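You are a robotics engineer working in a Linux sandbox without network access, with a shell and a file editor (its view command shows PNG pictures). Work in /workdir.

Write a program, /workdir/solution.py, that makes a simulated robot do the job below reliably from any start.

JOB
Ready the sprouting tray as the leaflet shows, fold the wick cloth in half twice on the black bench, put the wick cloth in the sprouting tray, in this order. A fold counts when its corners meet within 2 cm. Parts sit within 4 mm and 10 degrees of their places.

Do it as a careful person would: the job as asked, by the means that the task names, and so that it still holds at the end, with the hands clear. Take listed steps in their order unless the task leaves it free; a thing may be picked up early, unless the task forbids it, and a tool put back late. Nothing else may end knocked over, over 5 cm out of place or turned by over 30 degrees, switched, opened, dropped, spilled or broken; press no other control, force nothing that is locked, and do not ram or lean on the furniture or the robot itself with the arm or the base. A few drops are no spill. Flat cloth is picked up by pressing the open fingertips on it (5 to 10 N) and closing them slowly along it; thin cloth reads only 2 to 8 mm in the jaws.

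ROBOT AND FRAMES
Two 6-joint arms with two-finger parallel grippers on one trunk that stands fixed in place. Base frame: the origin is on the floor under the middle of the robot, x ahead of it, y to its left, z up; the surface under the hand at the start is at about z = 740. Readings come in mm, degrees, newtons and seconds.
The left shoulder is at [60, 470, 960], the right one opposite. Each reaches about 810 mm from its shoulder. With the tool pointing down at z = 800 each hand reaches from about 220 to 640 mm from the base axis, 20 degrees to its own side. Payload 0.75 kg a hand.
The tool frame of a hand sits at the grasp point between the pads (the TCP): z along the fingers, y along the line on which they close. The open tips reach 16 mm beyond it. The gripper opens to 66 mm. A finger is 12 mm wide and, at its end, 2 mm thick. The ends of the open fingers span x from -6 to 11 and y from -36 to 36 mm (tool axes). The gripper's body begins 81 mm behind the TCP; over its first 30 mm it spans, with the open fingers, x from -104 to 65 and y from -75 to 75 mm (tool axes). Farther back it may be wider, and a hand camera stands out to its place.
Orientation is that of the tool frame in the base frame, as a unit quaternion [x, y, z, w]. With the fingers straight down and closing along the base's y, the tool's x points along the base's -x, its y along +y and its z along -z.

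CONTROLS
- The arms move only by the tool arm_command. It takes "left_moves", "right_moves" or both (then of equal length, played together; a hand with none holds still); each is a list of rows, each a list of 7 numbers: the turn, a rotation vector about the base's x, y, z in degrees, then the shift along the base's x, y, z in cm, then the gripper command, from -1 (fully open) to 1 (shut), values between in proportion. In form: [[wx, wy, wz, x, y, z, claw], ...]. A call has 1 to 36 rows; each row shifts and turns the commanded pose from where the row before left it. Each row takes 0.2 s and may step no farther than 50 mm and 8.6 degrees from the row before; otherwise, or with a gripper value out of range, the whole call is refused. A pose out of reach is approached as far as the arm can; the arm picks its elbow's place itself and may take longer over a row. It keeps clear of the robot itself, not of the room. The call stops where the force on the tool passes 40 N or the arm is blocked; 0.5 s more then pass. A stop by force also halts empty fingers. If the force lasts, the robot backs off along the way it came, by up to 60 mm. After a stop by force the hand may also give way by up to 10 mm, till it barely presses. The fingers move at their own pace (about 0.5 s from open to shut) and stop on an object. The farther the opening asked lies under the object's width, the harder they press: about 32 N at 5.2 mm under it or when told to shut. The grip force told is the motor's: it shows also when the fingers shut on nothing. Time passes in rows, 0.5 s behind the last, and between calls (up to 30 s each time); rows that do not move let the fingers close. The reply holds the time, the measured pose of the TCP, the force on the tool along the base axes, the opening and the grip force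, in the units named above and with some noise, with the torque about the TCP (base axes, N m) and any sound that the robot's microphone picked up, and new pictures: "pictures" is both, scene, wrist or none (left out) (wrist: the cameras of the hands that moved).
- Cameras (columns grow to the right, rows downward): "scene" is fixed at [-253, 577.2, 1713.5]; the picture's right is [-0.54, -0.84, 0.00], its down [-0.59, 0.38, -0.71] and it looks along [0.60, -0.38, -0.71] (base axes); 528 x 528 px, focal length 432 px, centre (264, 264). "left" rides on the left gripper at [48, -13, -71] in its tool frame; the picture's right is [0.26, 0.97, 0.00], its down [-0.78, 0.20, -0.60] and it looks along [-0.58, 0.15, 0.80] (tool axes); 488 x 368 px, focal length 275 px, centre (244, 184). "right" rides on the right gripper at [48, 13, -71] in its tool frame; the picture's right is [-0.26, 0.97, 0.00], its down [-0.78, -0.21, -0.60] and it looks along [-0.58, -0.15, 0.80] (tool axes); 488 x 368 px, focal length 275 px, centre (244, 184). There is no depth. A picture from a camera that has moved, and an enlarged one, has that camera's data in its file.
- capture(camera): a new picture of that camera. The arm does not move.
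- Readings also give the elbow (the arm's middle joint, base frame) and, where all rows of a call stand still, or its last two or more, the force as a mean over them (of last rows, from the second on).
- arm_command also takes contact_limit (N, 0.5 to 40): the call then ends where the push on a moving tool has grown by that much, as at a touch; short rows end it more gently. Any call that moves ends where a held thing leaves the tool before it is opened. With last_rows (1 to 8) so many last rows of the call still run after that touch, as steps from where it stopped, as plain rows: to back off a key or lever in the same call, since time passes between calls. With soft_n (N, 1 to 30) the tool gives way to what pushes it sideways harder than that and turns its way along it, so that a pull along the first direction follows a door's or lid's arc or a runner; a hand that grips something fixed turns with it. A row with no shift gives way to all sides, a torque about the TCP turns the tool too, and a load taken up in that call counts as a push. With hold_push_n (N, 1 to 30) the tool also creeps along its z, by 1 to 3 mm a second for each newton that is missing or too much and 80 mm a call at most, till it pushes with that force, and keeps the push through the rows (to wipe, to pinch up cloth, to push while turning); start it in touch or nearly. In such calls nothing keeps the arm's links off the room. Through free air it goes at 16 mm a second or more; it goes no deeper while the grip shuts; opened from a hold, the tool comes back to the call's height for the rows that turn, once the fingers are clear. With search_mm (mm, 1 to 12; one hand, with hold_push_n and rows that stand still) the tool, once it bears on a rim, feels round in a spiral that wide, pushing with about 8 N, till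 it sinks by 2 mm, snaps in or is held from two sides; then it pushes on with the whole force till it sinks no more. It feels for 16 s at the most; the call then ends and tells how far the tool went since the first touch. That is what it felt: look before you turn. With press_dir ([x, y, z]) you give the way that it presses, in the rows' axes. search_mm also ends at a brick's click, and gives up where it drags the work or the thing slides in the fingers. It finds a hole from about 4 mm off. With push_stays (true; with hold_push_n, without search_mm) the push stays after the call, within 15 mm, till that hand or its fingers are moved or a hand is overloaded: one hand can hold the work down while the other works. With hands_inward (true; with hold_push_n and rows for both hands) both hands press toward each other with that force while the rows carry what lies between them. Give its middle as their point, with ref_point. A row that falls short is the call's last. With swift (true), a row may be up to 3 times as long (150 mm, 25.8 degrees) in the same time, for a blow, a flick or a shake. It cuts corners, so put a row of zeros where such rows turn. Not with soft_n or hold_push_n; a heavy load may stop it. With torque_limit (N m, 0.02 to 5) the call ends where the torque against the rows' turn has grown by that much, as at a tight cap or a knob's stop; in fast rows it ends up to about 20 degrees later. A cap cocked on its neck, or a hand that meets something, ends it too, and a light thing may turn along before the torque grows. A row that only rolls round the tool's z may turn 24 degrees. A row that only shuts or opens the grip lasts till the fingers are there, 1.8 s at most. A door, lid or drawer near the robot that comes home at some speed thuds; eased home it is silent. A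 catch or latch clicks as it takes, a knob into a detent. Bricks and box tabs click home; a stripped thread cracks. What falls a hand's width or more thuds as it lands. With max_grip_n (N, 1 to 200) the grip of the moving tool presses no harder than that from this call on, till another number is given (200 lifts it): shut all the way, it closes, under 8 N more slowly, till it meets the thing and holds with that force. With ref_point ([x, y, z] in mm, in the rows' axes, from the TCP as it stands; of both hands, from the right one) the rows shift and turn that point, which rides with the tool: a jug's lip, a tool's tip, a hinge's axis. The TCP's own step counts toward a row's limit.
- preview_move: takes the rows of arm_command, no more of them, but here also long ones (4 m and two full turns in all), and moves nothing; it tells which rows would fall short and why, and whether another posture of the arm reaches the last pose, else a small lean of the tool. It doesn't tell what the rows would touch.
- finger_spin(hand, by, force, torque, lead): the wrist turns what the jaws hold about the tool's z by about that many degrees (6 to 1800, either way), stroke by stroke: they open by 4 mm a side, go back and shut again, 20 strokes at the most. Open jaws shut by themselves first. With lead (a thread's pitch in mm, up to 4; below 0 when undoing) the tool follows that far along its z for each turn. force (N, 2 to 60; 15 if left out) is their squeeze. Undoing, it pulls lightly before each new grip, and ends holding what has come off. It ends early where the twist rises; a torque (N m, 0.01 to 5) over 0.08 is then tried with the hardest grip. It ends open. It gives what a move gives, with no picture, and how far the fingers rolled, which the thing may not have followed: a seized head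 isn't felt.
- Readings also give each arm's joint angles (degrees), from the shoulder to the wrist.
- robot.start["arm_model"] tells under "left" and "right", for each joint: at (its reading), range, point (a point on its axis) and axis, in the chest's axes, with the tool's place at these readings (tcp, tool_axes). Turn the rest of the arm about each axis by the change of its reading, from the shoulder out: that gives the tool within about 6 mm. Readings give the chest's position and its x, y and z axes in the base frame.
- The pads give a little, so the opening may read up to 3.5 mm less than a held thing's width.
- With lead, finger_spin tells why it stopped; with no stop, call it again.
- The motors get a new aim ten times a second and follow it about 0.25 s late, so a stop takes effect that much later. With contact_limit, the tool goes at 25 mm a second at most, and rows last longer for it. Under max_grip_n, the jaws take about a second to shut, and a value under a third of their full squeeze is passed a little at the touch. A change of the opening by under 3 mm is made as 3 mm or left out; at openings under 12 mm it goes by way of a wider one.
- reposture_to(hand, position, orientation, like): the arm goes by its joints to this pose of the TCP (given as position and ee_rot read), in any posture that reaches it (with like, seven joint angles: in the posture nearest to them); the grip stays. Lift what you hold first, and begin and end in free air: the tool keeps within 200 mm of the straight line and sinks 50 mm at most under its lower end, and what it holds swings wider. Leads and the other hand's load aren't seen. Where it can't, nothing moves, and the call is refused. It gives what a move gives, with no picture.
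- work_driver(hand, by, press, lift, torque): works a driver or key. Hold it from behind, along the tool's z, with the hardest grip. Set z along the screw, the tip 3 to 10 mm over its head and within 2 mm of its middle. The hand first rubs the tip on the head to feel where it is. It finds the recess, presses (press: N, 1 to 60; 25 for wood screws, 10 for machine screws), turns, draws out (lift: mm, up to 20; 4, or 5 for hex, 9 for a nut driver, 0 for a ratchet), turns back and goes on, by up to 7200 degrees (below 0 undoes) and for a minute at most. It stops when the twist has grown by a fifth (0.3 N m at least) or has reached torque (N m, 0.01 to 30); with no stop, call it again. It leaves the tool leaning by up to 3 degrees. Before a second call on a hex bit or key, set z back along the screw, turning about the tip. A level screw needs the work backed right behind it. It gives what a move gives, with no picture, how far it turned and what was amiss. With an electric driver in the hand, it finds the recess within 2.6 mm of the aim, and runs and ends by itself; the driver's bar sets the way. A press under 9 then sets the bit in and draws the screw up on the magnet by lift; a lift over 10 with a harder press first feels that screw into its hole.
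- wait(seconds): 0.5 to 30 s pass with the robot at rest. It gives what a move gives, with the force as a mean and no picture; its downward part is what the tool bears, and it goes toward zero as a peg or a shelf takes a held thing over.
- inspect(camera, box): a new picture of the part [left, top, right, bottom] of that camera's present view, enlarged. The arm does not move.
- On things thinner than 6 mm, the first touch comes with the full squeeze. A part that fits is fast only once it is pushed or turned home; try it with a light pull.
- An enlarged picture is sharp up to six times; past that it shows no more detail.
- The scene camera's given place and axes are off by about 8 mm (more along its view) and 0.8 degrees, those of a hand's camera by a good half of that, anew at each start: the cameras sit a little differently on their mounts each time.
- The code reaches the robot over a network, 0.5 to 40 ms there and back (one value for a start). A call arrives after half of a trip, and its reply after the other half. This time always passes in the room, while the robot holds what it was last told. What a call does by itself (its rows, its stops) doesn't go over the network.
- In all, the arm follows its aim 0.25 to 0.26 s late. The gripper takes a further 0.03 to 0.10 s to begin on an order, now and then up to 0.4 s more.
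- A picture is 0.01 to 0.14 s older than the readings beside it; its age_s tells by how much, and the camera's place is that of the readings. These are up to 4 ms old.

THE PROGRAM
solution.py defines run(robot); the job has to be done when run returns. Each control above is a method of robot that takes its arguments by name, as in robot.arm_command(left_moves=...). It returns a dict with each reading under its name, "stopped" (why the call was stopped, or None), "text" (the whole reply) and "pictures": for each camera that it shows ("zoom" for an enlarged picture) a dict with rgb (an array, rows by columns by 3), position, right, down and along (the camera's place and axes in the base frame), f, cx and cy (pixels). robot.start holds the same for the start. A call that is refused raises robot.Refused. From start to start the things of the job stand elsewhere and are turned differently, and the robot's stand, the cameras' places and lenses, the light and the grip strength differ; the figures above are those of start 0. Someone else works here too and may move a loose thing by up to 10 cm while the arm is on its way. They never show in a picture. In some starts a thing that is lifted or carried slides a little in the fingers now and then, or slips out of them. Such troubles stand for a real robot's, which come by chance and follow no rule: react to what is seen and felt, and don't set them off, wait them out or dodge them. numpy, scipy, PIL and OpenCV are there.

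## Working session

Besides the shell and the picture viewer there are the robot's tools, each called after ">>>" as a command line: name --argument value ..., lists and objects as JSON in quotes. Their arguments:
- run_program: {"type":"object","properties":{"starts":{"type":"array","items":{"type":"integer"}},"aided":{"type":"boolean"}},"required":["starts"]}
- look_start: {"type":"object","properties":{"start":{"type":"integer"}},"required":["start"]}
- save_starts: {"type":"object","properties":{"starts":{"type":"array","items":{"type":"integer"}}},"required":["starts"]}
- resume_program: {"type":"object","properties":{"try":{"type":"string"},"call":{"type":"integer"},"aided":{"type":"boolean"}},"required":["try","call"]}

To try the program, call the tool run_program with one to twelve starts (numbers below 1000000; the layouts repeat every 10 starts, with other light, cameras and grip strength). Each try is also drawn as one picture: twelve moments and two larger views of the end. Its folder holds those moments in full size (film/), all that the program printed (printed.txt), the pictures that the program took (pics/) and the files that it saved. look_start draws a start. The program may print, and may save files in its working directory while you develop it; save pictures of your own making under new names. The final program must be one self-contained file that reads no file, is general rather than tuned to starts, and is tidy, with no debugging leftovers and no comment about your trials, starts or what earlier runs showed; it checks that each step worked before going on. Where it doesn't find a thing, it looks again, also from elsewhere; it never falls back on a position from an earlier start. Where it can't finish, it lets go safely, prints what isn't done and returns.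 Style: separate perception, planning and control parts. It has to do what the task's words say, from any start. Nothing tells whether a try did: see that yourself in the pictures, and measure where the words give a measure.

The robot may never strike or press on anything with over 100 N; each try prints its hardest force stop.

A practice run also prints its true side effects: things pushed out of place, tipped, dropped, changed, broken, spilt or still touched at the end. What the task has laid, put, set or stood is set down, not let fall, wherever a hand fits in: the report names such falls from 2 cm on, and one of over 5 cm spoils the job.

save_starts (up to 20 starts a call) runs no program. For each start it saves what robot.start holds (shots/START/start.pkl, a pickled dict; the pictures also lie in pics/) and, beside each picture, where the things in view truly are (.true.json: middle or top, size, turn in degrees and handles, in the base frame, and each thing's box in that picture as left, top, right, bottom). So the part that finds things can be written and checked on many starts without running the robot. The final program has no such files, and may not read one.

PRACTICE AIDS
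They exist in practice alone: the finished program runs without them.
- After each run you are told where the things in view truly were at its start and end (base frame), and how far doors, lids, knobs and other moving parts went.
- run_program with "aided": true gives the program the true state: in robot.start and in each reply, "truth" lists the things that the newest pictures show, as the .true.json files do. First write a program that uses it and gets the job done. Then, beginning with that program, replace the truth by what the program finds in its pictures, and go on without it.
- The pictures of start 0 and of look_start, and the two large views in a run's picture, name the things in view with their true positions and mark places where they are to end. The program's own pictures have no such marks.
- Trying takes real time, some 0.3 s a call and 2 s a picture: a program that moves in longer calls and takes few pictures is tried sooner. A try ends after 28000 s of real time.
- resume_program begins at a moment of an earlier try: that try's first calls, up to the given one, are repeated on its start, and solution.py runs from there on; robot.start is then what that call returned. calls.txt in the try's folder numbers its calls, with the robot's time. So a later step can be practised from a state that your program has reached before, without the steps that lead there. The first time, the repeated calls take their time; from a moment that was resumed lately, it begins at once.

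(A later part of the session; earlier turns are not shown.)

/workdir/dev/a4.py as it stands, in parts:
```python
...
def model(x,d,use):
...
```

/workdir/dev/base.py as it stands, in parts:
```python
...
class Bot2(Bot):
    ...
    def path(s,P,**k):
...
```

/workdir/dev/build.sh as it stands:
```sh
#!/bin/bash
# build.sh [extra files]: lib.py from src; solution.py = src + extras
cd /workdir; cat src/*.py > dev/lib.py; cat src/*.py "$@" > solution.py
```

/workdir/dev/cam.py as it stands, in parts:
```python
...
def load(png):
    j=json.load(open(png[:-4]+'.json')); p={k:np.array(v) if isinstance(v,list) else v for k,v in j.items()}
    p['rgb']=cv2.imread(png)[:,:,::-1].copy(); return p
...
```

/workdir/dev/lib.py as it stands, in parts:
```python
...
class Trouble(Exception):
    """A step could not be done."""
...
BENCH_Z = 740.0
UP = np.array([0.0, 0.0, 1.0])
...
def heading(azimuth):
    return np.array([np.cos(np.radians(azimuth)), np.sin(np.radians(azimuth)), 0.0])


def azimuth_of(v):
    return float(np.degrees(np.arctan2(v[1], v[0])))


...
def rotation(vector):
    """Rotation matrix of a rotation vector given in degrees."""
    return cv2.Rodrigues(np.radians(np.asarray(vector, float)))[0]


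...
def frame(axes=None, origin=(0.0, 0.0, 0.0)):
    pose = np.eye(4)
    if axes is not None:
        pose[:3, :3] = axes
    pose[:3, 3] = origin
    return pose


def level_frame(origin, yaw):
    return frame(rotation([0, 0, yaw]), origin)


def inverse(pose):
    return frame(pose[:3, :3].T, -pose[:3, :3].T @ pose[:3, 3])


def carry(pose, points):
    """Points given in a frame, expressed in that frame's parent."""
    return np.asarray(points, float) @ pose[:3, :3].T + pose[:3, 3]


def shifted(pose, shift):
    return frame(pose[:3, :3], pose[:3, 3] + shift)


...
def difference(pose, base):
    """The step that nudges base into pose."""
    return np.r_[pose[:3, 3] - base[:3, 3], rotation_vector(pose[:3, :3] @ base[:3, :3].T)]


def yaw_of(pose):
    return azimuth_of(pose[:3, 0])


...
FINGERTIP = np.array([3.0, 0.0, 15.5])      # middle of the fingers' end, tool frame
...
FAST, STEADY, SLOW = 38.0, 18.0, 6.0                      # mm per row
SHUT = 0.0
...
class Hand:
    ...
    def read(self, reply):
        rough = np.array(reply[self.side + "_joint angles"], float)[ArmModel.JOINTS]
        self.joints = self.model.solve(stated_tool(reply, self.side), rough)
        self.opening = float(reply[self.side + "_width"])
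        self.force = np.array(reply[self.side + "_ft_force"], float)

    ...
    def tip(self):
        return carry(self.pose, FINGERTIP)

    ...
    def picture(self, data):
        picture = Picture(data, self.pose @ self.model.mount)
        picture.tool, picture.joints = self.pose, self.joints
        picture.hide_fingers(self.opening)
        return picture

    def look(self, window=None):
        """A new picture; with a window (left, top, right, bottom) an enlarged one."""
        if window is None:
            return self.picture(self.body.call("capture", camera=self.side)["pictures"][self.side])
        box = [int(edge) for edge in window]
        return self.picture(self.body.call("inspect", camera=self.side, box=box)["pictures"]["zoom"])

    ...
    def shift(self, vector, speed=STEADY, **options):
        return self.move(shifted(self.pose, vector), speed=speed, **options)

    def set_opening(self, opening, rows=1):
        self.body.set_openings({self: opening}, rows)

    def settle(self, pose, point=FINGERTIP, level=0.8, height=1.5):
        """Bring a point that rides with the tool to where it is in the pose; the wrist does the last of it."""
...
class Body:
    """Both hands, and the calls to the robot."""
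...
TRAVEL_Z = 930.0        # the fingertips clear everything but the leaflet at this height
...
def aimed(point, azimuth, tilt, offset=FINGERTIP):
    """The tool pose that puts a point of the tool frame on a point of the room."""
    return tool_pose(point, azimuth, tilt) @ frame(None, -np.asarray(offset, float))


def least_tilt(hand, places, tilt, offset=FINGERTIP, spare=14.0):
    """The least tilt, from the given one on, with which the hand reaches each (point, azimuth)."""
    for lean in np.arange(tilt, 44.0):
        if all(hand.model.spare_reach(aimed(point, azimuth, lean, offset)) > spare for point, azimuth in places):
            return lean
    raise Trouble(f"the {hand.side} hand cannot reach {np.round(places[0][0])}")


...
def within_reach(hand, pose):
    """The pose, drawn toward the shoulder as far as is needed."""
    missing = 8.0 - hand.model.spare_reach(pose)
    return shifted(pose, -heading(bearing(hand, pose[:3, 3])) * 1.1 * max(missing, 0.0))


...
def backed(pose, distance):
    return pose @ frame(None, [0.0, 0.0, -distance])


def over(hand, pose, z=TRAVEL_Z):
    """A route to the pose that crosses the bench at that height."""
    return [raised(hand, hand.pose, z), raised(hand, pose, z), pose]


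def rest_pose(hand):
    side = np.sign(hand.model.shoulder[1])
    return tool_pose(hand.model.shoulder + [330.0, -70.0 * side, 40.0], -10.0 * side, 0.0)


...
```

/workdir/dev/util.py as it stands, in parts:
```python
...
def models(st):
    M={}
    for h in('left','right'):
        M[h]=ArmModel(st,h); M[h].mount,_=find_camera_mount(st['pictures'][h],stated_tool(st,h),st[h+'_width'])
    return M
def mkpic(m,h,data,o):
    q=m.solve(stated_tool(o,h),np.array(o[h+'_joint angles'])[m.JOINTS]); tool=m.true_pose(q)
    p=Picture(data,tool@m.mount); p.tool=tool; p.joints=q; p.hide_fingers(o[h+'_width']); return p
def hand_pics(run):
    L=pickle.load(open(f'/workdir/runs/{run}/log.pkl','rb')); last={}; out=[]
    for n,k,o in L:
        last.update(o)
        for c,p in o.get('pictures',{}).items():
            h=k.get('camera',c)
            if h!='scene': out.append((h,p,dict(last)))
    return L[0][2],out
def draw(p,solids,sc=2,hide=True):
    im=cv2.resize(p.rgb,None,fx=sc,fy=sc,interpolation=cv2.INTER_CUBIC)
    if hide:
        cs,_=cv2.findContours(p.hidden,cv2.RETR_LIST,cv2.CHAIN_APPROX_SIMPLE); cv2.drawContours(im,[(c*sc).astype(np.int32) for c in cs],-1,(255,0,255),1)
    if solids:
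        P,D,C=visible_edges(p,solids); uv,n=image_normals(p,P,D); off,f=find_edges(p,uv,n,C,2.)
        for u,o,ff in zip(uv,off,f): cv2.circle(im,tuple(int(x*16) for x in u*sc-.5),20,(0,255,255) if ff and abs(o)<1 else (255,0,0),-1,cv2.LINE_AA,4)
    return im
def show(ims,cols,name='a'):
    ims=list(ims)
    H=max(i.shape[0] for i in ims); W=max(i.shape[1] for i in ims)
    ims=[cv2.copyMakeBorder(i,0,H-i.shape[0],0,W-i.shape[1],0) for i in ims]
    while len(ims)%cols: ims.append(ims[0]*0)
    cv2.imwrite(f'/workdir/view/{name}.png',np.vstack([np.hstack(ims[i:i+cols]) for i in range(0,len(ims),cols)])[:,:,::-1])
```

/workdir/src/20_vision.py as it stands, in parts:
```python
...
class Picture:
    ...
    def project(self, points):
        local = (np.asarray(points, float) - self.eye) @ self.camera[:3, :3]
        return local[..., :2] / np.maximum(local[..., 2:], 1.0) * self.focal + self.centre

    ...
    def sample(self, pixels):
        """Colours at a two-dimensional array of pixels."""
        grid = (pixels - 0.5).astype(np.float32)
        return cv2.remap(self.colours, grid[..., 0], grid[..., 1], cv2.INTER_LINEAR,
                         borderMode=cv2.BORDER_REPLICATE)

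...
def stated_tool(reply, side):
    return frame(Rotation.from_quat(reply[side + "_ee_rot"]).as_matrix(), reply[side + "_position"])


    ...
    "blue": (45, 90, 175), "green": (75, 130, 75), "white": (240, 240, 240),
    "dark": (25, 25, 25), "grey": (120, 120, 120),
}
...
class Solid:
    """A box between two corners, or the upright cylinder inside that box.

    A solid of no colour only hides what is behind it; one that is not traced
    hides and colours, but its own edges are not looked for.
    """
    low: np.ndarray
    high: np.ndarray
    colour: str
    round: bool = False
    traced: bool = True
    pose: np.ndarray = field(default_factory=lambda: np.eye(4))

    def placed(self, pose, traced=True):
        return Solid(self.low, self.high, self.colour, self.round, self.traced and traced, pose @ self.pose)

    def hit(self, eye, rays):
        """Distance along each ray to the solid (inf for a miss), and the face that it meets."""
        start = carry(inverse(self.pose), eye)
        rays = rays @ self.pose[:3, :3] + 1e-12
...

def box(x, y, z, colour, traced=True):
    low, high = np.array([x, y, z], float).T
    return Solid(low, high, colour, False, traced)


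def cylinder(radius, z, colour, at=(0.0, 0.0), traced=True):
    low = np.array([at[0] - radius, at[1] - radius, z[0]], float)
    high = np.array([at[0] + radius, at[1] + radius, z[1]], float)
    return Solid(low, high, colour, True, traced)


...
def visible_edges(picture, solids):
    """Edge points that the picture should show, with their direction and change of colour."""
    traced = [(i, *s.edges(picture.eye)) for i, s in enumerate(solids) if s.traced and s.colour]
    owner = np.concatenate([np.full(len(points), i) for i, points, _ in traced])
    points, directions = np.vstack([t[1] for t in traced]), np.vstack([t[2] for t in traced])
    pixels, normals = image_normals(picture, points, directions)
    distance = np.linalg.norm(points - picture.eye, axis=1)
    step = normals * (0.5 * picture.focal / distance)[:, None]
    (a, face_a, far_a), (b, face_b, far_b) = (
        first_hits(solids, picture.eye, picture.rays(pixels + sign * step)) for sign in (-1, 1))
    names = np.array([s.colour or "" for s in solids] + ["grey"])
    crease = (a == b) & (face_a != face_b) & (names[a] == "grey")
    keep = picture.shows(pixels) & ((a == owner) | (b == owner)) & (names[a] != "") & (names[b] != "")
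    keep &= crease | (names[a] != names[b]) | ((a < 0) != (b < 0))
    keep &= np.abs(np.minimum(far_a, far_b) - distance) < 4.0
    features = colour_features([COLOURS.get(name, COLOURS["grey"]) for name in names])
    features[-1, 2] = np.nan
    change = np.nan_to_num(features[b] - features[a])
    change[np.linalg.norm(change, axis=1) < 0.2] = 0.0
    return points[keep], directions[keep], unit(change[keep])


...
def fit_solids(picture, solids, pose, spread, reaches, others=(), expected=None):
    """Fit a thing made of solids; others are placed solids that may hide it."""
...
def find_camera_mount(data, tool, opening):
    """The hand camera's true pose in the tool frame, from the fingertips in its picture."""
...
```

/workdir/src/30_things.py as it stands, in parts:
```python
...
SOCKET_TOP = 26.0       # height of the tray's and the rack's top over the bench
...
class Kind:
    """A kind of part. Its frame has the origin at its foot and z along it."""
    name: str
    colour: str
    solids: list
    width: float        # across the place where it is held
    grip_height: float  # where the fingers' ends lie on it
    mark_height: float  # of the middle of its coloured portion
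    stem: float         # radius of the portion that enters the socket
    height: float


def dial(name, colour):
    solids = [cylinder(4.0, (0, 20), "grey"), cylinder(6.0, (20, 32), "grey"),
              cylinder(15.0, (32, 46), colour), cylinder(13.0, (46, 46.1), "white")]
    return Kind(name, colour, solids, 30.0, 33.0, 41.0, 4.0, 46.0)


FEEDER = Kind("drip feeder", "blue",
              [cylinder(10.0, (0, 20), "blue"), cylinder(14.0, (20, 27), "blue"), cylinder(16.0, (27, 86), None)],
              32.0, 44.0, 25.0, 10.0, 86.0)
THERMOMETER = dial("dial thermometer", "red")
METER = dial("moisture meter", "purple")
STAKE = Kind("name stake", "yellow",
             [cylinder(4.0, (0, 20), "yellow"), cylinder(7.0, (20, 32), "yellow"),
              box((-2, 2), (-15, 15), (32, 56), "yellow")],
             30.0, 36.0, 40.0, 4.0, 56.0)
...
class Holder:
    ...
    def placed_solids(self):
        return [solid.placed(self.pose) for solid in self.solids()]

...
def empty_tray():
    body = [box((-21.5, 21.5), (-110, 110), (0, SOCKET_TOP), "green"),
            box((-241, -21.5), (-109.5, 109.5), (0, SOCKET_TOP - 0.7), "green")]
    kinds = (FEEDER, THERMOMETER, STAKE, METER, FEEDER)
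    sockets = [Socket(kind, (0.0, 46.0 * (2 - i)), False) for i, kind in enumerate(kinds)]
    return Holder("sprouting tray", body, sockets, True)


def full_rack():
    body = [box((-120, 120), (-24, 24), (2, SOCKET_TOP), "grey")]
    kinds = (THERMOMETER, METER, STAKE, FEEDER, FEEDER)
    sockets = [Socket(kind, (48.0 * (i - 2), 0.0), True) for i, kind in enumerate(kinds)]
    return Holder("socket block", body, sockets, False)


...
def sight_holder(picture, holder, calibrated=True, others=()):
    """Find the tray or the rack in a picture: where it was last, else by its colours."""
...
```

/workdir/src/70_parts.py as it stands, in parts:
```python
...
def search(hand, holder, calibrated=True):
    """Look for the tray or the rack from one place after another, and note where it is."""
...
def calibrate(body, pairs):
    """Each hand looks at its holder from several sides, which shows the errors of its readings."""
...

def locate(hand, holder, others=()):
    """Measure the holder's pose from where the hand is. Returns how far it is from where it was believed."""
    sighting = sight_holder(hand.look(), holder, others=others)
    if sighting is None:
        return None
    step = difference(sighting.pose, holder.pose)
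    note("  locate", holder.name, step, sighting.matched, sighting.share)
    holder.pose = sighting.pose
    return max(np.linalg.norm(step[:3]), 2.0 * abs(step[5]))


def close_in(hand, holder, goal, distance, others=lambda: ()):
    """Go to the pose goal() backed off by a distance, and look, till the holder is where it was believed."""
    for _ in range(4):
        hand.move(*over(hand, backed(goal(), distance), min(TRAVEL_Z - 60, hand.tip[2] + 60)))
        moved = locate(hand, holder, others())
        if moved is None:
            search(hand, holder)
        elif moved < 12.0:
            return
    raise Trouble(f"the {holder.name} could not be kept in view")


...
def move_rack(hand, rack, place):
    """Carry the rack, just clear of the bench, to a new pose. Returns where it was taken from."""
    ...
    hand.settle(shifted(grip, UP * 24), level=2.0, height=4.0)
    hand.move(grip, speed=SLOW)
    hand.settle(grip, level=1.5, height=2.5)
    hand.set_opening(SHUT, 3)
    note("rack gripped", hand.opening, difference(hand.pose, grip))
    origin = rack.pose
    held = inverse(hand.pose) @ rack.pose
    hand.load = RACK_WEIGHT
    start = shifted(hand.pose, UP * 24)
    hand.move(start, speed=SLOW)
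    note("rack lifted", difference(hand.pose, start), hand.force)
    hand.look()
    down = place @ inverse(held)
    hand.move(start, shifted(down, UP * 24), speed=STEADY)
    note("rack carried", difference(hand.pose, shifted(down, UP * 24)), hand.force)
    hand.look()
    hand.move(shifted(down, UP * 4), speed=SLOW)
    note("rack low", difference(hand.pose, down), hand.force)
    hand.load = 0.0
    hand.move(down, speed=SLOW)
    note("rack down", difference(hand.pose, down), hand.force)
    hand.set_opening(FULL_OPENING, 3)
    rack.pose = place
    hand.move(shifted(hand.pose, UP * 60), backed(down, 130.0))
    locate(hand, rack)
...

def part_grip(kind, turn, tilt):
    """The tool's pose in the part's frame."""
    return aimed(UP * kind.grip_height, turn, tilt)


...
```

View /workdir/view/a.png

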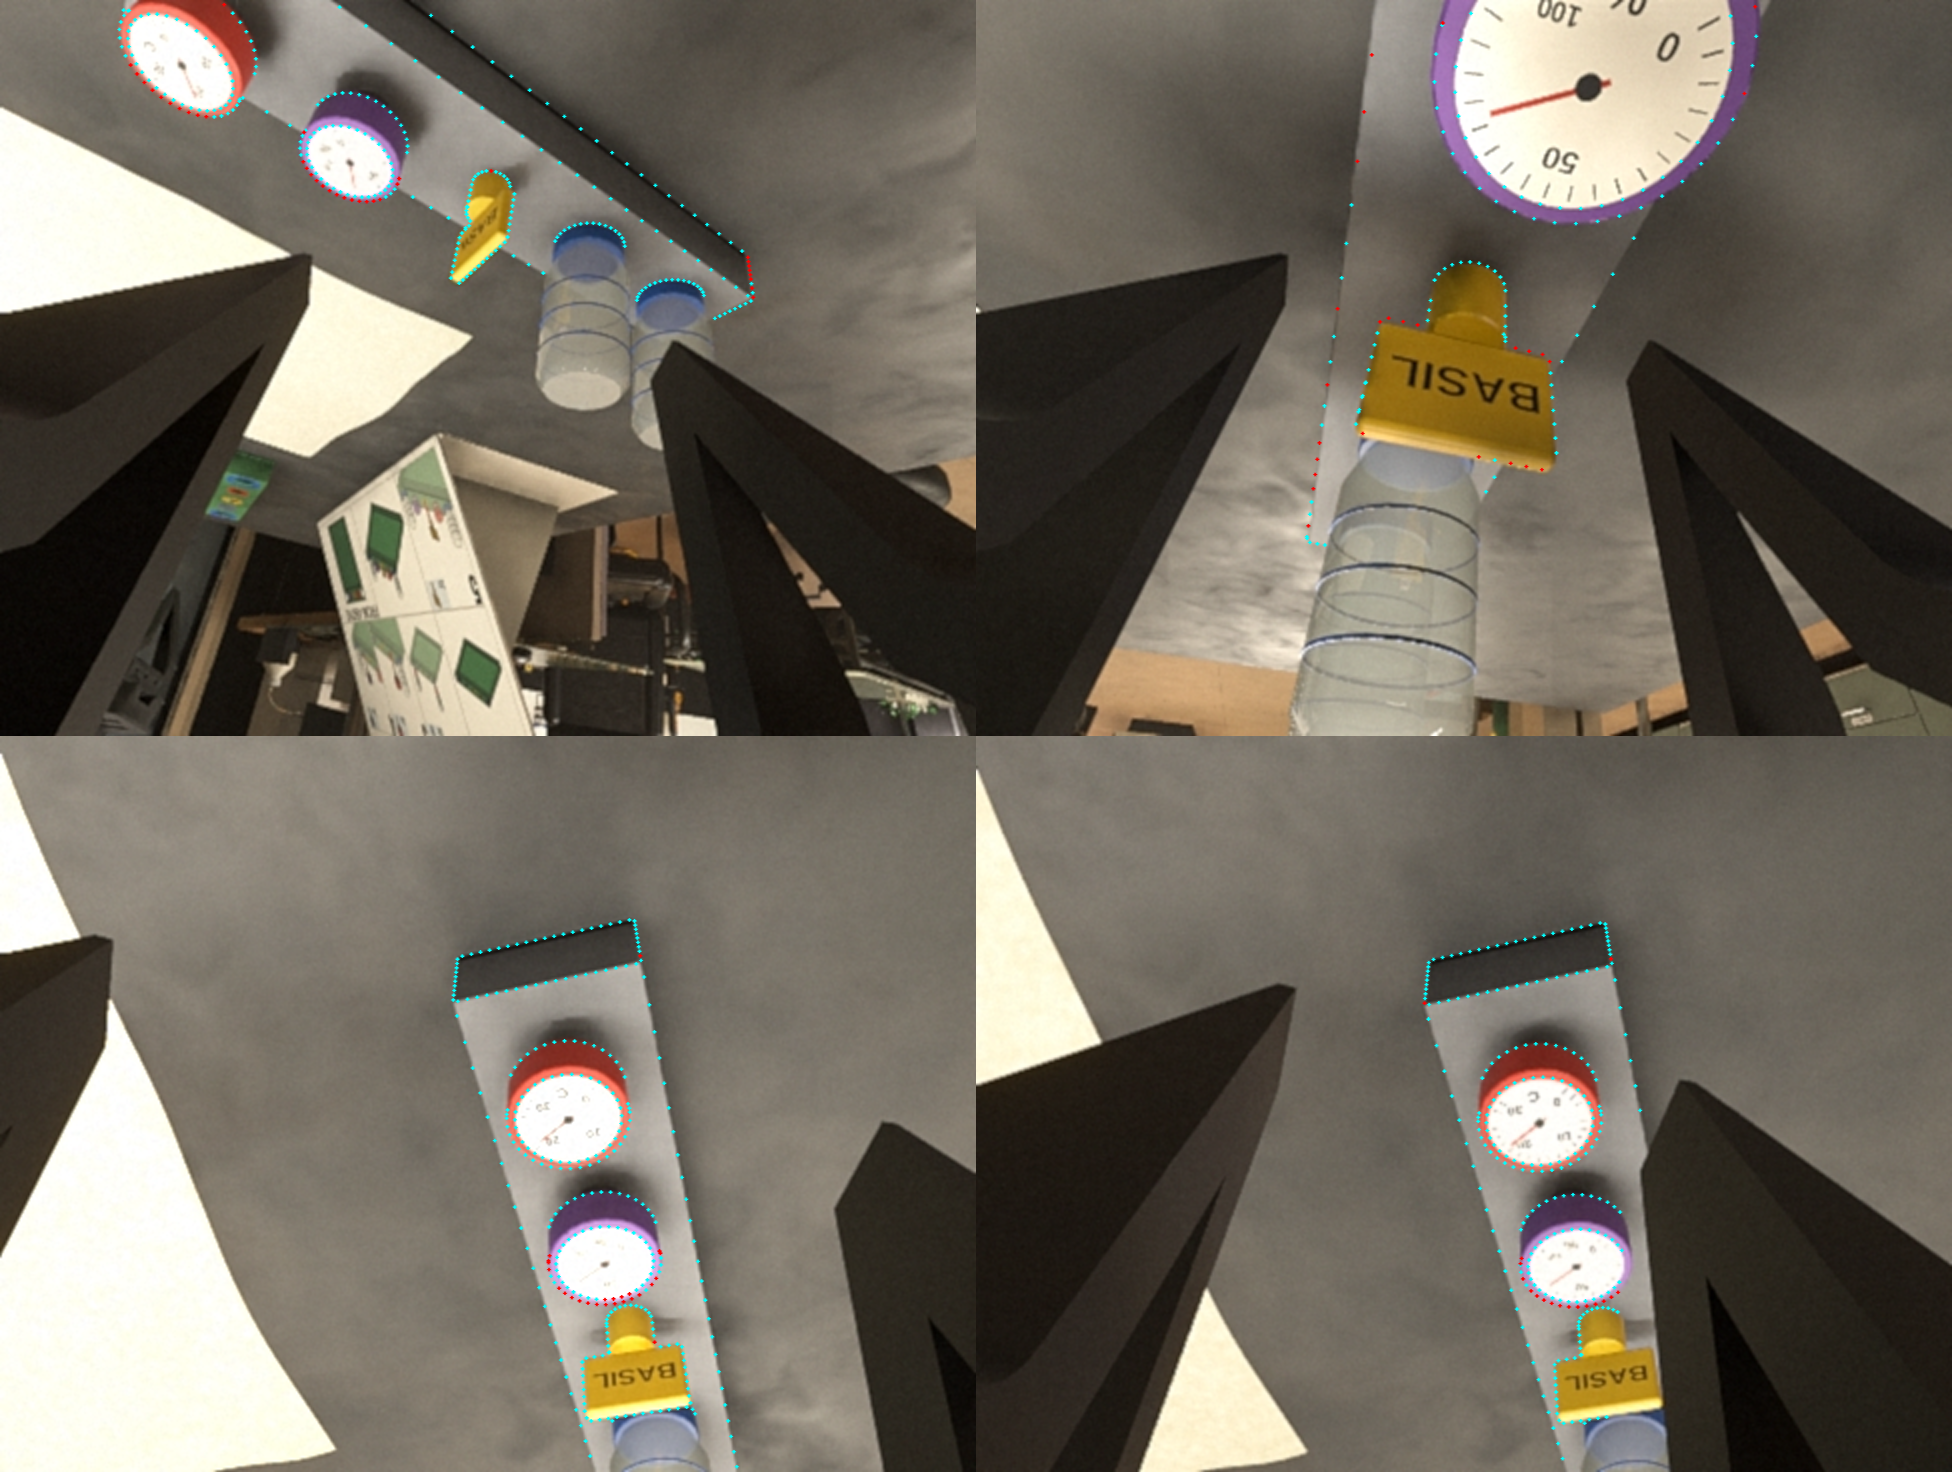

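```bash
cd /workdir && python3 - <<'E'
s=open('src/30_things.py').read()
s=s.replace('''cylinder(6.0, (20, 32), "grey"),
              cylinder(15.0, (32, 46), colour)''','''cylinder(7.0, (20, 34), colour),
              cylinder(15.0, (34, 46), colour)''')
s=s.replace('30.0, 33.0, 41.0, 4.0, 46.0)','30.0, 33.5, 41.0, 4.0, 46.0)')
s=s.replace('cylinder(14.0, (20, 27), "blue"), cylinder(16.0, (27, 86), None)','cylinder(14.0, (20, 31), "blue"), cylinder(16.0, (32, 86), None)')
s=s.replace('''cylinder(7.0, (20, 32), "yellow"),
              box((-2, 2), (-15, 15), (32, 56), "yellow")]''','''cylinder(7.0, (20, 34), "yellow"),
              box((-1.5, 1.5), (-15, 15), (34.5, 56), "yellow")]''')
s=s.replace('(-24, 24), (2, SOCKET_TOP)','(-24, 24), (1, SOCKET_TOP)')
s+='''def sight_held(picture, kind, pose):
    """Fit a part that is pinched in the fingers, where it may have slid or swung."""
    tool, pinch = picture.tool, carry(picture.tool, FINGERTIP - 4.0 * UP)
    swing = np.r_[np.radians(np.cross(tool[:3, 1], pose[:3, 3] - pinch)), tool[:3, 1]]
    ways = np.array([4.0 * swing, np.r_[2.0 * tool[:3, 0], 0, 0, 0], np.r_[2.0 * tool[:3, 2], 0, 0, 0]])
    spread = ways.T @ ways + np.diag(np.square([0.6, 0.6, 0.6, 1.0, 1.0, 1.0]))
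    scale = picture.focal / np.linalg.norm(pose[:3, 3] - picture.eye)
    reaches = [max(2.0, mm * scale) for mm in (3.0, 2.0, 1.2, 0.7, 0.4)]
    best = None
    for angle, drop in [(0, 0), (8, 0), (-8, 0), (0, 6), (16, 0), (-16, 0), (8, 6), (-8, 6), (26, 0), (-26, 0)]:
        turn = frame(rotation(tool[:3, 1] * angle), pinch) @ frame(None, -pinch)
        sighting = fit_solids(picture, kind.solids, shifted(turn @ pose, -UP * drop), spread, reaches)
        if best is None or sighting.share > best.share + 0.05:
            best = sighting
        if best.share > 0.8:
            break
    return best if best.share > 0.55 else None


'''
open('src/30_things.py','w').write(s)
E
dev/build.sh; cd dev; cat > a7.py <<'E'
from util import *
st,P=hand_pics('010_start0')
M=models(st); m=M['right']; m.errors=np.array([ 0. ,  0.1, -0.4 , 1.7,  3.9,  0.6,  0.2,  0.1])
ims=[]
held=inverse(aimed(UP*44,0,16.5))
for h,d,o in P:
    if h=='right' and o['time_s']>85.5 and o['time_s']<96:
        p=mkpic(m,h,d,o)
        t=time.time(); s=sight_held(p,FEEDER,p.tool@held)
        print(o['time_s'], None if s is None else (difference(inverse(p.tool)@s.pose,held),s.matched,round(s.share,2),np.sqrt(np.diag(s.covariance))),round(time.time()-t,2))
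        pose=s.pose if s else p.tool@held
        if p.focal>300: ims.append(draw(p,[x.placed(pose) for x in FEEDER.solids],2))
show(ims,2)
E
python3 a7.py
```

```text
87.7 (array([ 0.39, -0.62, -0.37,  0.65, -1.79, -0.18]), 17, 0.89, array([0.7 , 0.15, 1.41, 0.44, 0.44, 1.  ])) 0.03
91.5 (array([ 0.25, -0.37,  0.22,  0.3 , -1.82, -0.08]), 17, 0.89, array([0.85, 0.21, 1.69, 0.59, 0.75, 1.  ])) 0.04
93.5 (array([ 0.53, -0.4 , -0.25,  0.12, -1.01, -0.03]), 17, 0.89, array([0.85, 0.18, 1.7 , 0.59, 0.81, 1.  ])) 0.04
93.5 (array([ 0.48, -0.46, -0.15,  0.54, -1.46, -0.15]), 18, 0.95, array([0.76, 0.13, 1.52, 0.41, 0.51, 1.  ])) 0.03
94.6 (array([ 0.49, -0.42, -0.1 ,  0.36, -1.24, -0.1 ]), 19, 1.0, array([0.85, 0.19, 1.66, 0.6 , 0.78, 1.  ])) 0.03
```

View /workdir/view/a.png

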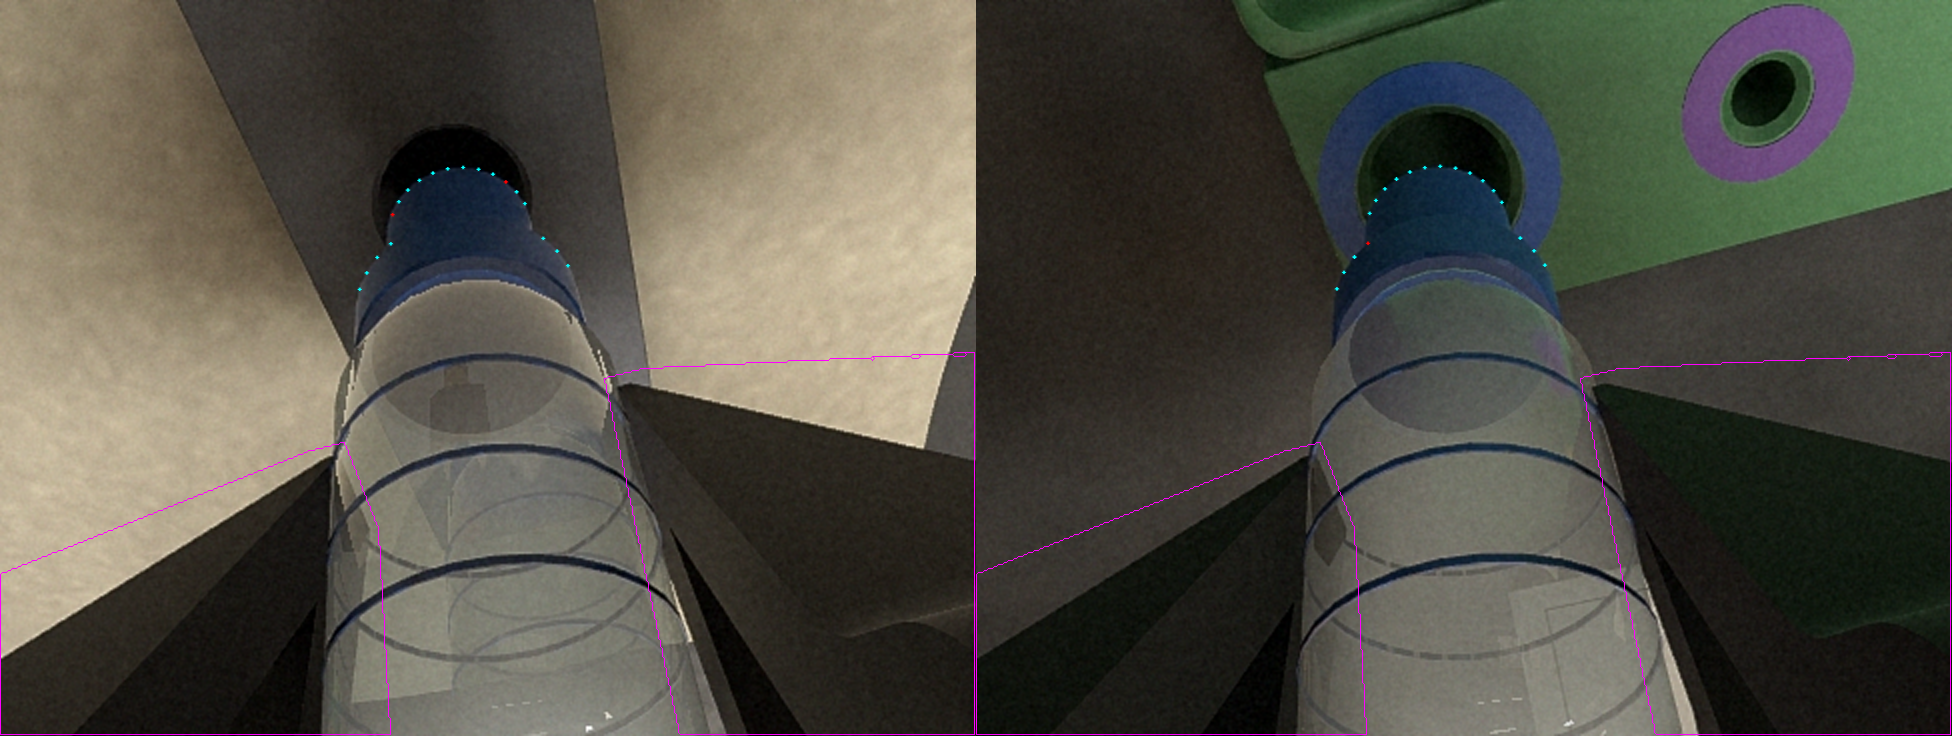

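```bash
cd /workdir/dev; cat > a8.py <<'E'
from util import *
D,pics=pickle.load(open('/tmp/rackdims.pkl','rb'))
# darkness of the near side of a feeder as a function of height
for i in (4,5,6,7,8,12):
    p,pose=pics[i]
    seat=pose@frame(None,[48,0,6]); az=azimuth_of(carry(inverse(seat),p.eye))
    zs=np.arange(34,84,.1)
    pts=np.array([[carry(seat,16*heading(az+a)+UP*z) for z in zs] for a in range(-40,41,5)])
    c=p.sample(p.project(pts)).mean(0)[:,0]
    c=c-gaussian_filter1d(c,30)
    k=[j for j in range(1,len(zs)-1) if c[j]<c[j-1] and c[j]<=c[j+1]]
    k=sorted(sorted(k,key=lambda j:c[j])[:3]); print(i,zs[k],c[k])
st,P=hand_pics('010_start0')
M=models(st); m=M['right']; m.errors=np.array([ 0. ,  0.1, -0.4 , 1.7,  3.9,  0.6,  0.2,  0.1])
held=inverse(aimed(UP*44,0,16.5))
for h,d,o in P:
    if h=='right' and o['time_s']>85.5 and o['time_s']<96 and d['f']>300:
        p=mkpic(m,h,d,o); seat=sight_held(p,FEEDER,p.tool@held).pose
        az=azimuth_of(carry(inverse(seat),p.eye))
        for A in((-20,21),(-60,-39),(40,61)):
            pts=np.array([[carry(seat,16*heading(az+a)+UP*z) for z in zs] for a in range(*A,5)])
            c=p.sample(p.project(pts)).mean(0)[:,0]
            c=c-gaussian_filter1d(c,30)
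            k=[j for j in range(1,len(zs)-1) if c[j]<c[j-1] and c[j]<=c[j+1]]
            k=sorted(sorted(k,key=lambda j:c[j])[:3]); print(A,zs[k],c[k],[(c[j-15:j+15]<c[j]/2).sum()*.1 for j in k])
E
python3 a8.py
```

```text
4 [47.8 59.8 71.8] [-18.47 -23.09 -25.92]
5 [47.5 59.5 71.4] [-21.54 -28.45 -28.57]
6 [48.  59.6 72. ] [-10.06 -14.4  -19.38]
7 [48.3 60.3 72.5] [-20.92 -24.46 -32.33]
8 [48.9 61.  73.1] [-57.05 -74.95 -88.2 ]
12 [47.3 59.4 71.4] [-42.21 -32.21 -29.63]
(-20, 21) [49.2 61.4 73.4] [-48.68 -66.55 -83.57] [np.float64(0.9), np.float64(0.8), np.float64(0.8)]
(-60, -39) [48.7 60.7 72.8] [-49.29 -54.74 -83.32] [np.float64(1.1), np.float64(0.8), np.float64(0.7000000000000001)]
(40, 61) [49.8 62.3 74.2] [-51.77 -36.58 -43.32] [np.float64(1.3), np.float64(1.2000000000000002), np.float64(0.9)]
(-20, 21) [48.8 61.1 73.1] [-49.56 -76.56 -87.86] [np.float64(0.8), np.float64(0.9), np.float64(0.7000000000000001)]
(-60, -39) [48.5 60.6 72.7] [-37.79 -58.28 -82.86] [np.float64(1.2000000000000002), np.float64(0.8), np.float64(0.7000000000000001)]
(40, 61) [49.2 61.3 73.4] [-45.93 -36.84 -48.67] [np.float64(1.1), np.float64(0.8), np.float64(0.8)]
```

```bash
cd /workdir && python3 - <<'E'
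s=open('src/30_things.py').read()
s=s.replace('''    height: float

''','''    height: float
    details: list = field(default_factory=list)     # solids that show only from close by

''',1)
s=s.replace('''cylinder(16.0, (32, 86), None)],
              32.0, 44.0, 25.0, 10.0, 86.0)''','''
               cylinder(16.0, (34, 86), "clear", traced=False)],
              32.0, 44.0, 25.0, 10.0, 86.0,
              [cylinder(16.1, (z - 0.55, z + 0.55), "blue") for z in (48, 60, 72)])''').replace('"blue"), \n','"blue"),\n')
s=s.replace('fit_solids(picture, kind.solids, shifted(turn','fit_solids(picture, kind.solids + kind.details, shifted(turn')
open('src/30_things.py','w').write(s)
s=open('src/20_vision.py').read()
s=s.replace('"dark": (25, 25, 25), "grey": (120, 120, 120),','"clear": (150, 150, 150), "grey": (120, 120, 120),')
s=s.replace('step = normals * (0.5 * picture.focal','step = normals * (0.3 * picture.focal')
open('src/20_vision.py','w').write(s)
E
dev/build.sh; cd dev; sed -i 's/for x in FEEDER.solids\]/for x in FEEDER.solids+FEEDER.details]/' a7.py; python3 a7.py
```

```text
87.7 (array([ 0.71, -0.68, -1.44,  0.97, -0.85, -0.28]), 77, 0.92, array([0.14, 0.09, 0.36, 0.09, 0.19, 1.  ])) 0.07
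91.5 (array([ 0.59, -0.35, -1.16,  0.59, -1.  , -0.17]), 79, 0.94, array([0.22, 0.13, 0.54, 0.15, 0.27, 1.  ])) 0.07
93.5 (array([ 0.66, -0.4 , -0.79,  0.55, -0.79, -0.16]), 81, 0.95, array([0.22, 0.13, 0.53, 0.14, 0.26, 1.  ])) 0.07
93.5 (array([ 0.67, -0.42, -1.01,  0.65, -0.85, -0.19]), 78, 0.93, array([0.18, 0.09, 0.42, 0.1 , 0.18, 1.  ])) 0.07
94.6 (array([ 0.71, -0.45, -0.91,  0.62, -0.78, -0.18]), 85, 1.0, array([0.22, 0.13, 0.52, 0.14, 0.26, 1.  ])) 0.07
```

View /workdir/view/a.png

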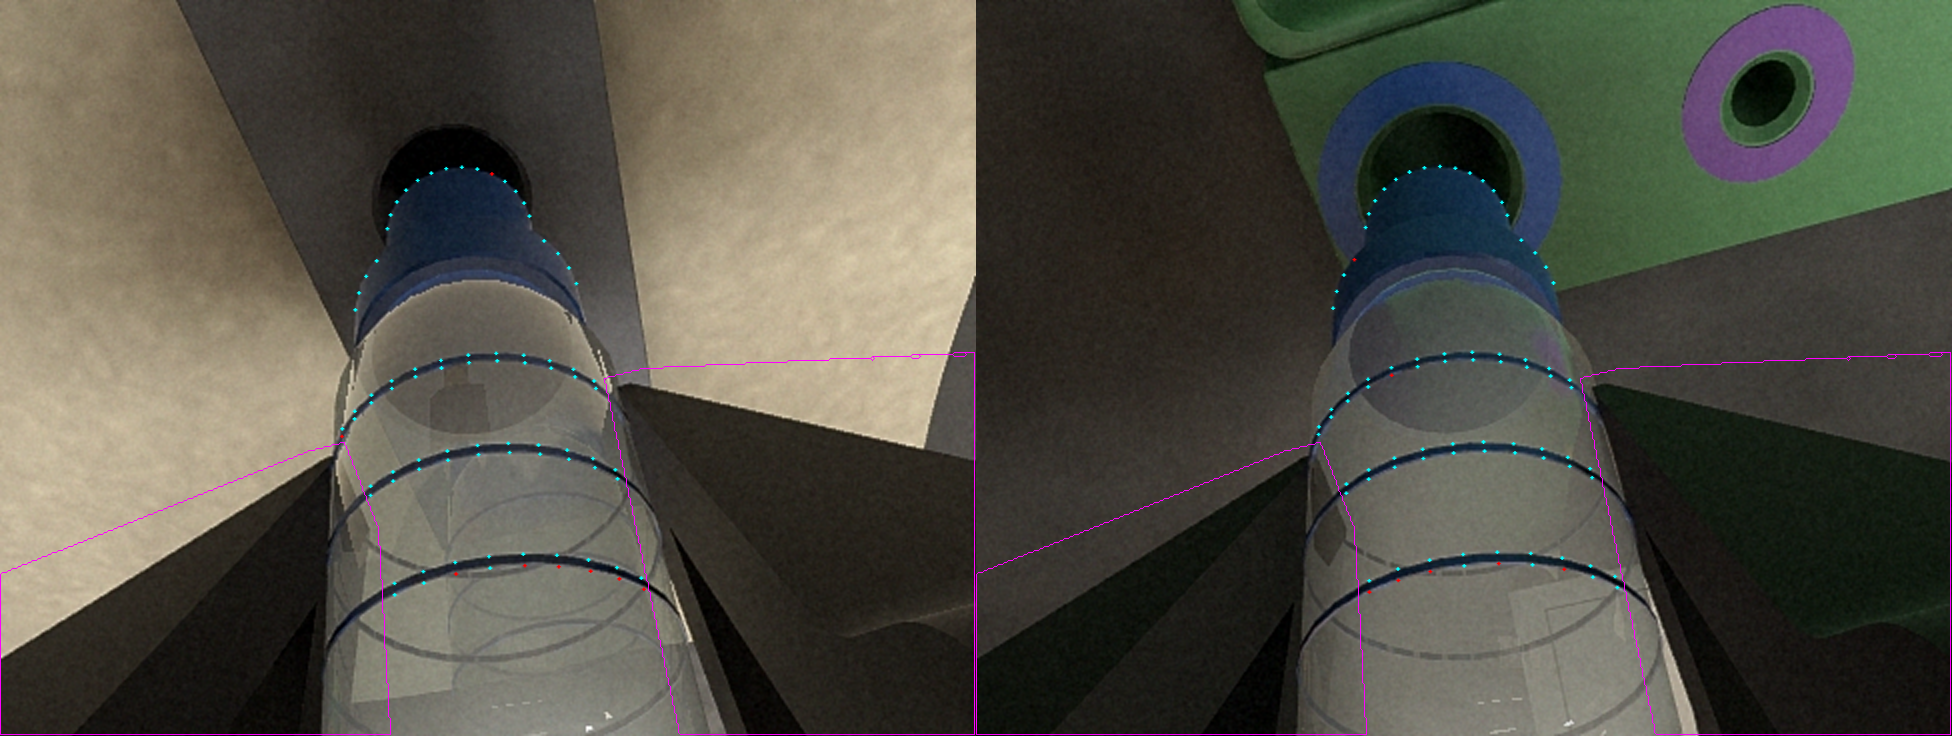

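```bash
cd /workdir && python3 - <<'E'
s=open('src/20_vision.py').read()
s=s.replace('''    A solid of no colour only hides what is behind it; one that is not traced
    hides and colours, but its own edges are not looked for.
''','''    Its edges are looked for only from within the given distance, and a solid
    of no colour only hides what is behind it.
''')
s=s.replace('    traced: bool = True\n','    within: float = np.inf\n')
s=s.replace('self.round, self.traced and traced, pose @ self.pose)','self.round, self.within if traced else 0.0, pose @ self.pose)')
s=s.replace('''def box(x, y, z, colour, traced=True):
    low, high = np.array([x, y, z], float).T
    return Solid(low, high, colour, False, traced)''','''def box(x, y, z, colour):
    low, high = np.array([x, y, z], float).T
    return Solid(low, high, colour)''')
s=s.replace('at=(0.0, 0.0), traced=True):','at=(0.0, 0.0), within=np.inf):').replace('return Solid(low, high, colour, True, traced)','return Solid(low, high, colour, True, within)')
s=s.replace('''for i, s in enumerate(solids) if s.traced and s.colour]
''','''for i, s in enumerate(solids)
              if s.colour and np.linalg.norm(carry(s.pose, (s.low + s.high) / 2) - picture.eye) < s.within]
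''')
open('src/20_vision.py','w').write(s)
s=open('src/30_things.py').read()
s=s.replace('''    details: list = field(default_factory=list)     # solids that show only from close by
''','')
a=s.index('FEEDER = Kind'); b=s.index('THERMOMETER =')
s=s[:a]+'''FEEDER = Kind("drip feeder", "blue",
              [cylinder(10.0, (0, 20), "blue"), cylinder(14.0, (20, 31), "blue"),
               cylinder(16.0, (34, 86), "clear", within=0.0),
               *(cylinder(16.1, (z - 0.55, z + 0.55), "blue", within=170.0) for z in (48, 60, 72))],
              32.0, 44.0, 25.0, 10.0, 86.0)
'''+s[b:]
s=s.replace('kind.solids + kind.details','kind.solids')
s+='''def sight_seated(picture, kind, seat, others):
    """Fit a part that should stand in a socket."""
    scale = picture.focal / np.linalg.norm(seat[:3, 3] - picture.eye)
    reaches = [max(2.0, mm * scale) for mm in (3.0, 2.0, 1.2, 0.7)]
    sighting = fit_solids(picture, kind.solids[1:], seat, [0.7, 0.7, 4.0, 1.0, 1.0, 6.0], reaches, others)
    return sighting if sighting.share > 0.55 else None


'''
open('src/30_things.py','w').write(s)

s=open('src/70_parts.py').read()
a=s.index('def part_grip')
s=s[:a]+'''CLOSE_UP = (130, 0, 358, 230)       # the window of a hand's picture that shows a held part and what is under it


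class Dropped(Trouble):
    """What the hand held has slipped out of it."""


class HeldPart:
    """A part in the fingers, with its pose in the tool frame."""

    def __init__(self, hand, kind, pose):
        self.hand, self.kind = hand, kind
        self.in_hand = inverse(hand.pose) @ pose

    @property
    def pose(self):
        return self.hand.pose @ self.in_hand

    def solids(self):
        return [solid.placed(self.pose) for solid in self.kind.solids]

    def tool_for(self, pose):
        return pose @ inverse(self.in_hand)

    def check(self):
        if self.hand.opening < self.kind.width - 8.0:
            raise Dropped(f"the {self.kind.name} slipped out of the fingers")

    def move(self, *poses, speed=FAST):
        self.hand.move(*(within_reach(self.hand, self.tool_for(pose)) for pose in poses), speed=speed)
        self.check()

    def measure(self, picture):
        """Note how it lies in the fingers now. Returns how far its foot has moved in them."""
        sighting = sight_held(picture, self.kind, self.pose)
        if sighting is None:
            note("  held part not seen")
            return 0.0
        step = difference(sighting.pose, self.pose)
        note("  held", step, sighting.matched, sighting.share)
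        self.in_hand = inverse(picture.tool) @ sighting.pose
        return np.linalg.norm(step[:3])


def part_grip(kind, turn, tilt):
    """The tool's pose in the part's frame."""
    return aimed(UP * kind.grip_height, turn, tilt)


def take_part(hand, rack, slot, grip):
    """Draw a part out of the rack."""
    kind = slot.kind

    def goal():
        return rack.pose @ slot.seat @ grip

    hand.aperture = kind.width + 18.0
    close_in(hand, rack, goal, 90.0)
    hand.move(backed(goal(), kind.height - kind.grip_height + 8.0))
    locate(hand, rack)
    hand.move(goal(), speed=SLOW)
    note("settled", hand.settle(goal(), height=1.2), difference(hand.pose, goal()))
    hand.set_opening(SHUT, 3)
    part = HeldPart(hand, kind, rack.pose @ slot.seat)
    note(kind.name, "gripped", hand.opening, difference(hand.pose, goal()))
    part.check()
    part.move(shifted(part.pose, UP * 32), speed=SLOW)
    slot.filled = False
    return part


def insert_part(part, tray, socket):
    """Bring a held part over its socket and push it home."""
    hand = part.hand

    def above(height):
        return shifted(tray.pose @ socket.seat, UP * height)

    lookout = shifted(above(90), -heading(yaw_of(tray.pose)) * 8)
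    part.move(shifted(part.pose, UP * 55), lookout)
    picture = hand.look()
    part.measure(picture)
    locate(hand, tray, part.solids(), picture)
    for _ in range(4):
        part.move(above(28), speed=STEADY)
        picture = hand.look(CLOSE_UP)
        part.measure(picture)
        locate(hand, tray, part.solids(), picture)
        hover = part.tool_for(above(23))
        note("settled", hand.settle(hover, part.in_hand[:3, 3], 0.7, 2.0), difference(part.pose, above(23)))
        for height in (12, -2):
            hand.shift(above(height)[:3, 3] - part.pose[:3, 3], SLOW)
            note("  down", difference(part.pose, above(0)), hand.force)
        part.check()
        if part.pose[2, 3] < above(3.0)[2, 3]:
            return
        hand.shift(UP * (above(30)[2, 3] - part.pose[2, 3]), SLOW)
    raise Trouble(f"the {part.kind.name} would not enter its socket")


def transfer(hand, rack, slot, tray, socket, turn):
    kind = slot.kind
    places = [(carry(h.pose @ s.seat, UP * (kind.grip_height + 30)), yaw_of(h.pose) + turn)
              for h, s in ((rack, slot), (tray, socket))]
    part = take_part(hand, rack, slot, part_grip(kind, turn, least_tilt(hand, places, 24.0 if turn else 16.0)))
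    insert_part(part, tray, socket)
    hand.set_opening(kind.width + 9.0, 2)
    hand.move(backed(hand.pose, kind.height - kind.grip_height + 13.0), backed(hand.pose, 80), speed=STEADY)
    others = tray.placed_solids()
    socket.filled = True
    picture = hand.look()
    locate(hand, tray, picture=picture)
    s = sight_seated(picture, kind, tray.pose @ socket.seat, others)
    note("seated", s and (difference(s.pose, tray.pose @ socket.seat), s.matched, s.share))


'''
s=s.replace('''def locate(hand, holder, others=()):''','''def locate(hand, holder, others=(), picture=None):''').replace('''sight_holder(hand.look(), holder, others=others)
    if sighting is None:
''','''sight_holder(picture or hand.look(), holder, others=others)
    if sighting is None:
        note("  locate", holder.name, "failed")
''')
s=s.replace("hand.move(*over(hand, backed(goal(), distance), min(TRAVEL_Z - 60, hand.tip[2] + 60)))","hand.move(*over(hand, backed(goal(), distance), TRAVEL_Z - 60))")
s=s.replace('''    hand.move(start, shifted(down, UP * 24), speed=STEADY)
    note("rack carried", difference(hand.pose, shifted(down, UP * 24)), hand.force)
    hand.look()
''','''    hand.move(start, shifted(down, UP * 18), speed=STEADY)
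    note("rack carried", difference(hand.pose, shifted(down, UP * 18)), hand.force)
''').replace('start = shifted(hand.pose, UP * 24)','start = shifted(hand.pose, UP * 20)').replace('''hand.force)
    hand.look()
    down =''','''hand.force)
    down =''')
open('src/70_parts.py','w').write(s)
E
cat > src/90_run.py <<'E'
def note(*words):
    pass


class Job:
    def __init__(self, robot):
        self.body = Body(robot)
        self.left, self.right = self.body.hands["left"], self.body.hands["right"]
        self.tray, self.rack = empty_tray(), full_rack()
        self.rack_home = None

    def survey(self):
        start = self.body.robot.start
        for hand in self.body.hands.values():
            hand.model.mount, _ = find_camera_mount(start["pictures"][hand.side], stated_tool(start, hand.side),
                                                    hand.opening)
        calibrate(self.body, {self.left: self.rack, self.right: self.tray})

    def fetch_rack(self):
        self.rack_home = move_rack(self.left, self.rack, level_frame([425.0, -15.0, BENCH_Z], 5.0))
        self.left.move(*over(self.left, rest_pose(self.left)))
        search(self.right, self.rack)

    def fit(self, slot, socket, turn):
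        transfer(self.right, self.rack, self.rack.sockets[slot], self.tray, self.tray.sockets[socket], turn)

    def return_rack(self):
        self.right.move(*over(self.right, rest_pose(self.right)))
        move_rack(self.left, self.rack, self.rack_home)

    def steps(self):
        return [("survey", self.survey), ("fetch", self.fetch_rack),
                ("feeder1", lambda: self.fit(3, 4, 0.0)), ("feeder2", lambda: self.fit(4, 0, 0.0)),
                ("red", lambda: self.fit(0, 1, 42.0)), ("purple", lambda: self.fit(1, 3, -42.0)),
                ("stake", lambda: self.fit(2, 2, 0.0)), ("return", self.return_rack)]


def run(robot):
    for _, step in Job(robot).steps():
        step()
E
cat > dev/debug.py <<'E'


# ---- development harness
import pickle, traceback, io, sys, time
np.set_printoptions(precision=1, suppress=True, linewidth=200)
LOG=[]; STATE={}
def note(*words):
    with open('notes.txt','a') as f:
        f.write('[%d %.0fs] '%(len(LOG)-1+STATE.get('base',0),STATE.get('t',0))+' '.join(('%.2f'%w if isinstance(w,(float,np.floating)) else str(w)) for w in words)+'\n')
def truth(name):
    return STATE.get('truth',{}).get(name)
class Logged:
    def __init__(s,r):
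        s._r=r; s.start=r.start; s.Refused=r.Refused; LOG.append(('start',{},r.start))
    def __getattr__(s,n):
        def f(**k):
            o=getattr(s._r,n)(**k); LOG.append((n,k,o)); STATE['t']=o.get('time_s',STATE.get('t',0))
            if o.get('stopped'): note('   stop:',o['stopped'][:110])
            for l in o['text'].split('\n'):
                if 'sound' in l or 'heard' in l or 'short' in l: note('   text:',l[:160])
            for t in o.get('truth',[]): STATE.setdefault('truth',{})[t['name']+(' top' if 'top' in t else '')]=t
            return o
        return f
def _flat(x,memo):
    if id(x) in memo: return memo[id(x)]
    if isinstance(x,Logged): return None
    if type(x).__name__ in('Job','Body','Hand','ArmModel','Holder','Socket','Cloth'):
        d=memo[id(x)]={'__class__':type(x).__name__}
        d.update({k:_flat(v,memo) for k,v in vars(x).items() if k!='body' or type(x).__name__!='Holder'}); return d
    if isinstance(x,(list,tuple)): return [_flat(v,memo) for v in x]
    if isinstance(x,dict): return {k:_flat(v,memo) for k,v in x.items()}
    return x if isinstance(x,(np.ndarray,float,int,str,bool,np.generic)) else None
def _restore(x,d,seen):
    if id(x) in seen: return
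    seen.add(id(x))
    for k,v in d.items():
        if k=='__class__' or v is None: continue
        cur=getattr(x,k,None)
        if isinstance(v,dict) and '__class__' in v:
            if cur is None: cur=globals()[v['__class__']].__new__(globals()[v['__class__']]); setattr(x,k,cur)
            _restore(cur,v,seen)
        elif k=='sockets':
            for a,b in zip(cur,v): a.filled=b['filled']
        elif k=='hands':
            for n in v: _restore(cur[n],v[n],seen)
        else: setattr(x,k,v)
def run(robot):
    robot=Logged(robot)
    try:
        if RESUME:
            now=robot.start
            first,base,saved=pickle.load(open('/workdir/runs/%s/ck_%s.pkl'%RESUME,'rb'))
            robot.start=first; job=Job(robot); _restore(job,saved,set()); STATE['base']=base
            LOG[0]=('start',{},first)
        else: job=Job(robot); first=robot.start
        steps=dict(job.steps())
        for name in PLAN or list(steps):
            note('==',name)
            steps[name]() if name in steps else globals()[name](job)
            pickle.dump((first,len(LOG)-1+STATE.get('base',0),_flat(job,{})),open('ck_%s.pkl'%name,'wb'))
            note('== done',name,{h.side:h.model.errors for h in job.body.hands.values()} if name=='survey' else '')
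    except Exception: print(traceback.format_exc()[-900:])
    finally: pickle.dump(LOG,open('log.pkl','wb'))
E
cat > dev/cfg.py <<'E'
RESUME=None
PLAN=None
E
dev/build.sh dev/debug.py dev/cfg.py; cd dev; python3 a7.py; python3 -c "import sys; sys.path.insert(0,'..'); import solution"
```

```text
87.7 (array([ 0.71, -0.68, -1.44,  0.97, -0.85, -0.28]), 77, 0.92, array([0.14, 0.09, 0.36, 0.09, 0.19, 1.  ])) 0.04Traceback (most recent call last):
  File "/workdir/dev/a7.py", line 12, in <module>
    if p.focal>300: ims.append(draw(p,[x.placed(pose) for x in FEEDER.solids+FEEDER.details],2))
                                                                             ^^^^^^^^^^^^^^
AttributeError: 'Kind' object has no attribute 'details'
```

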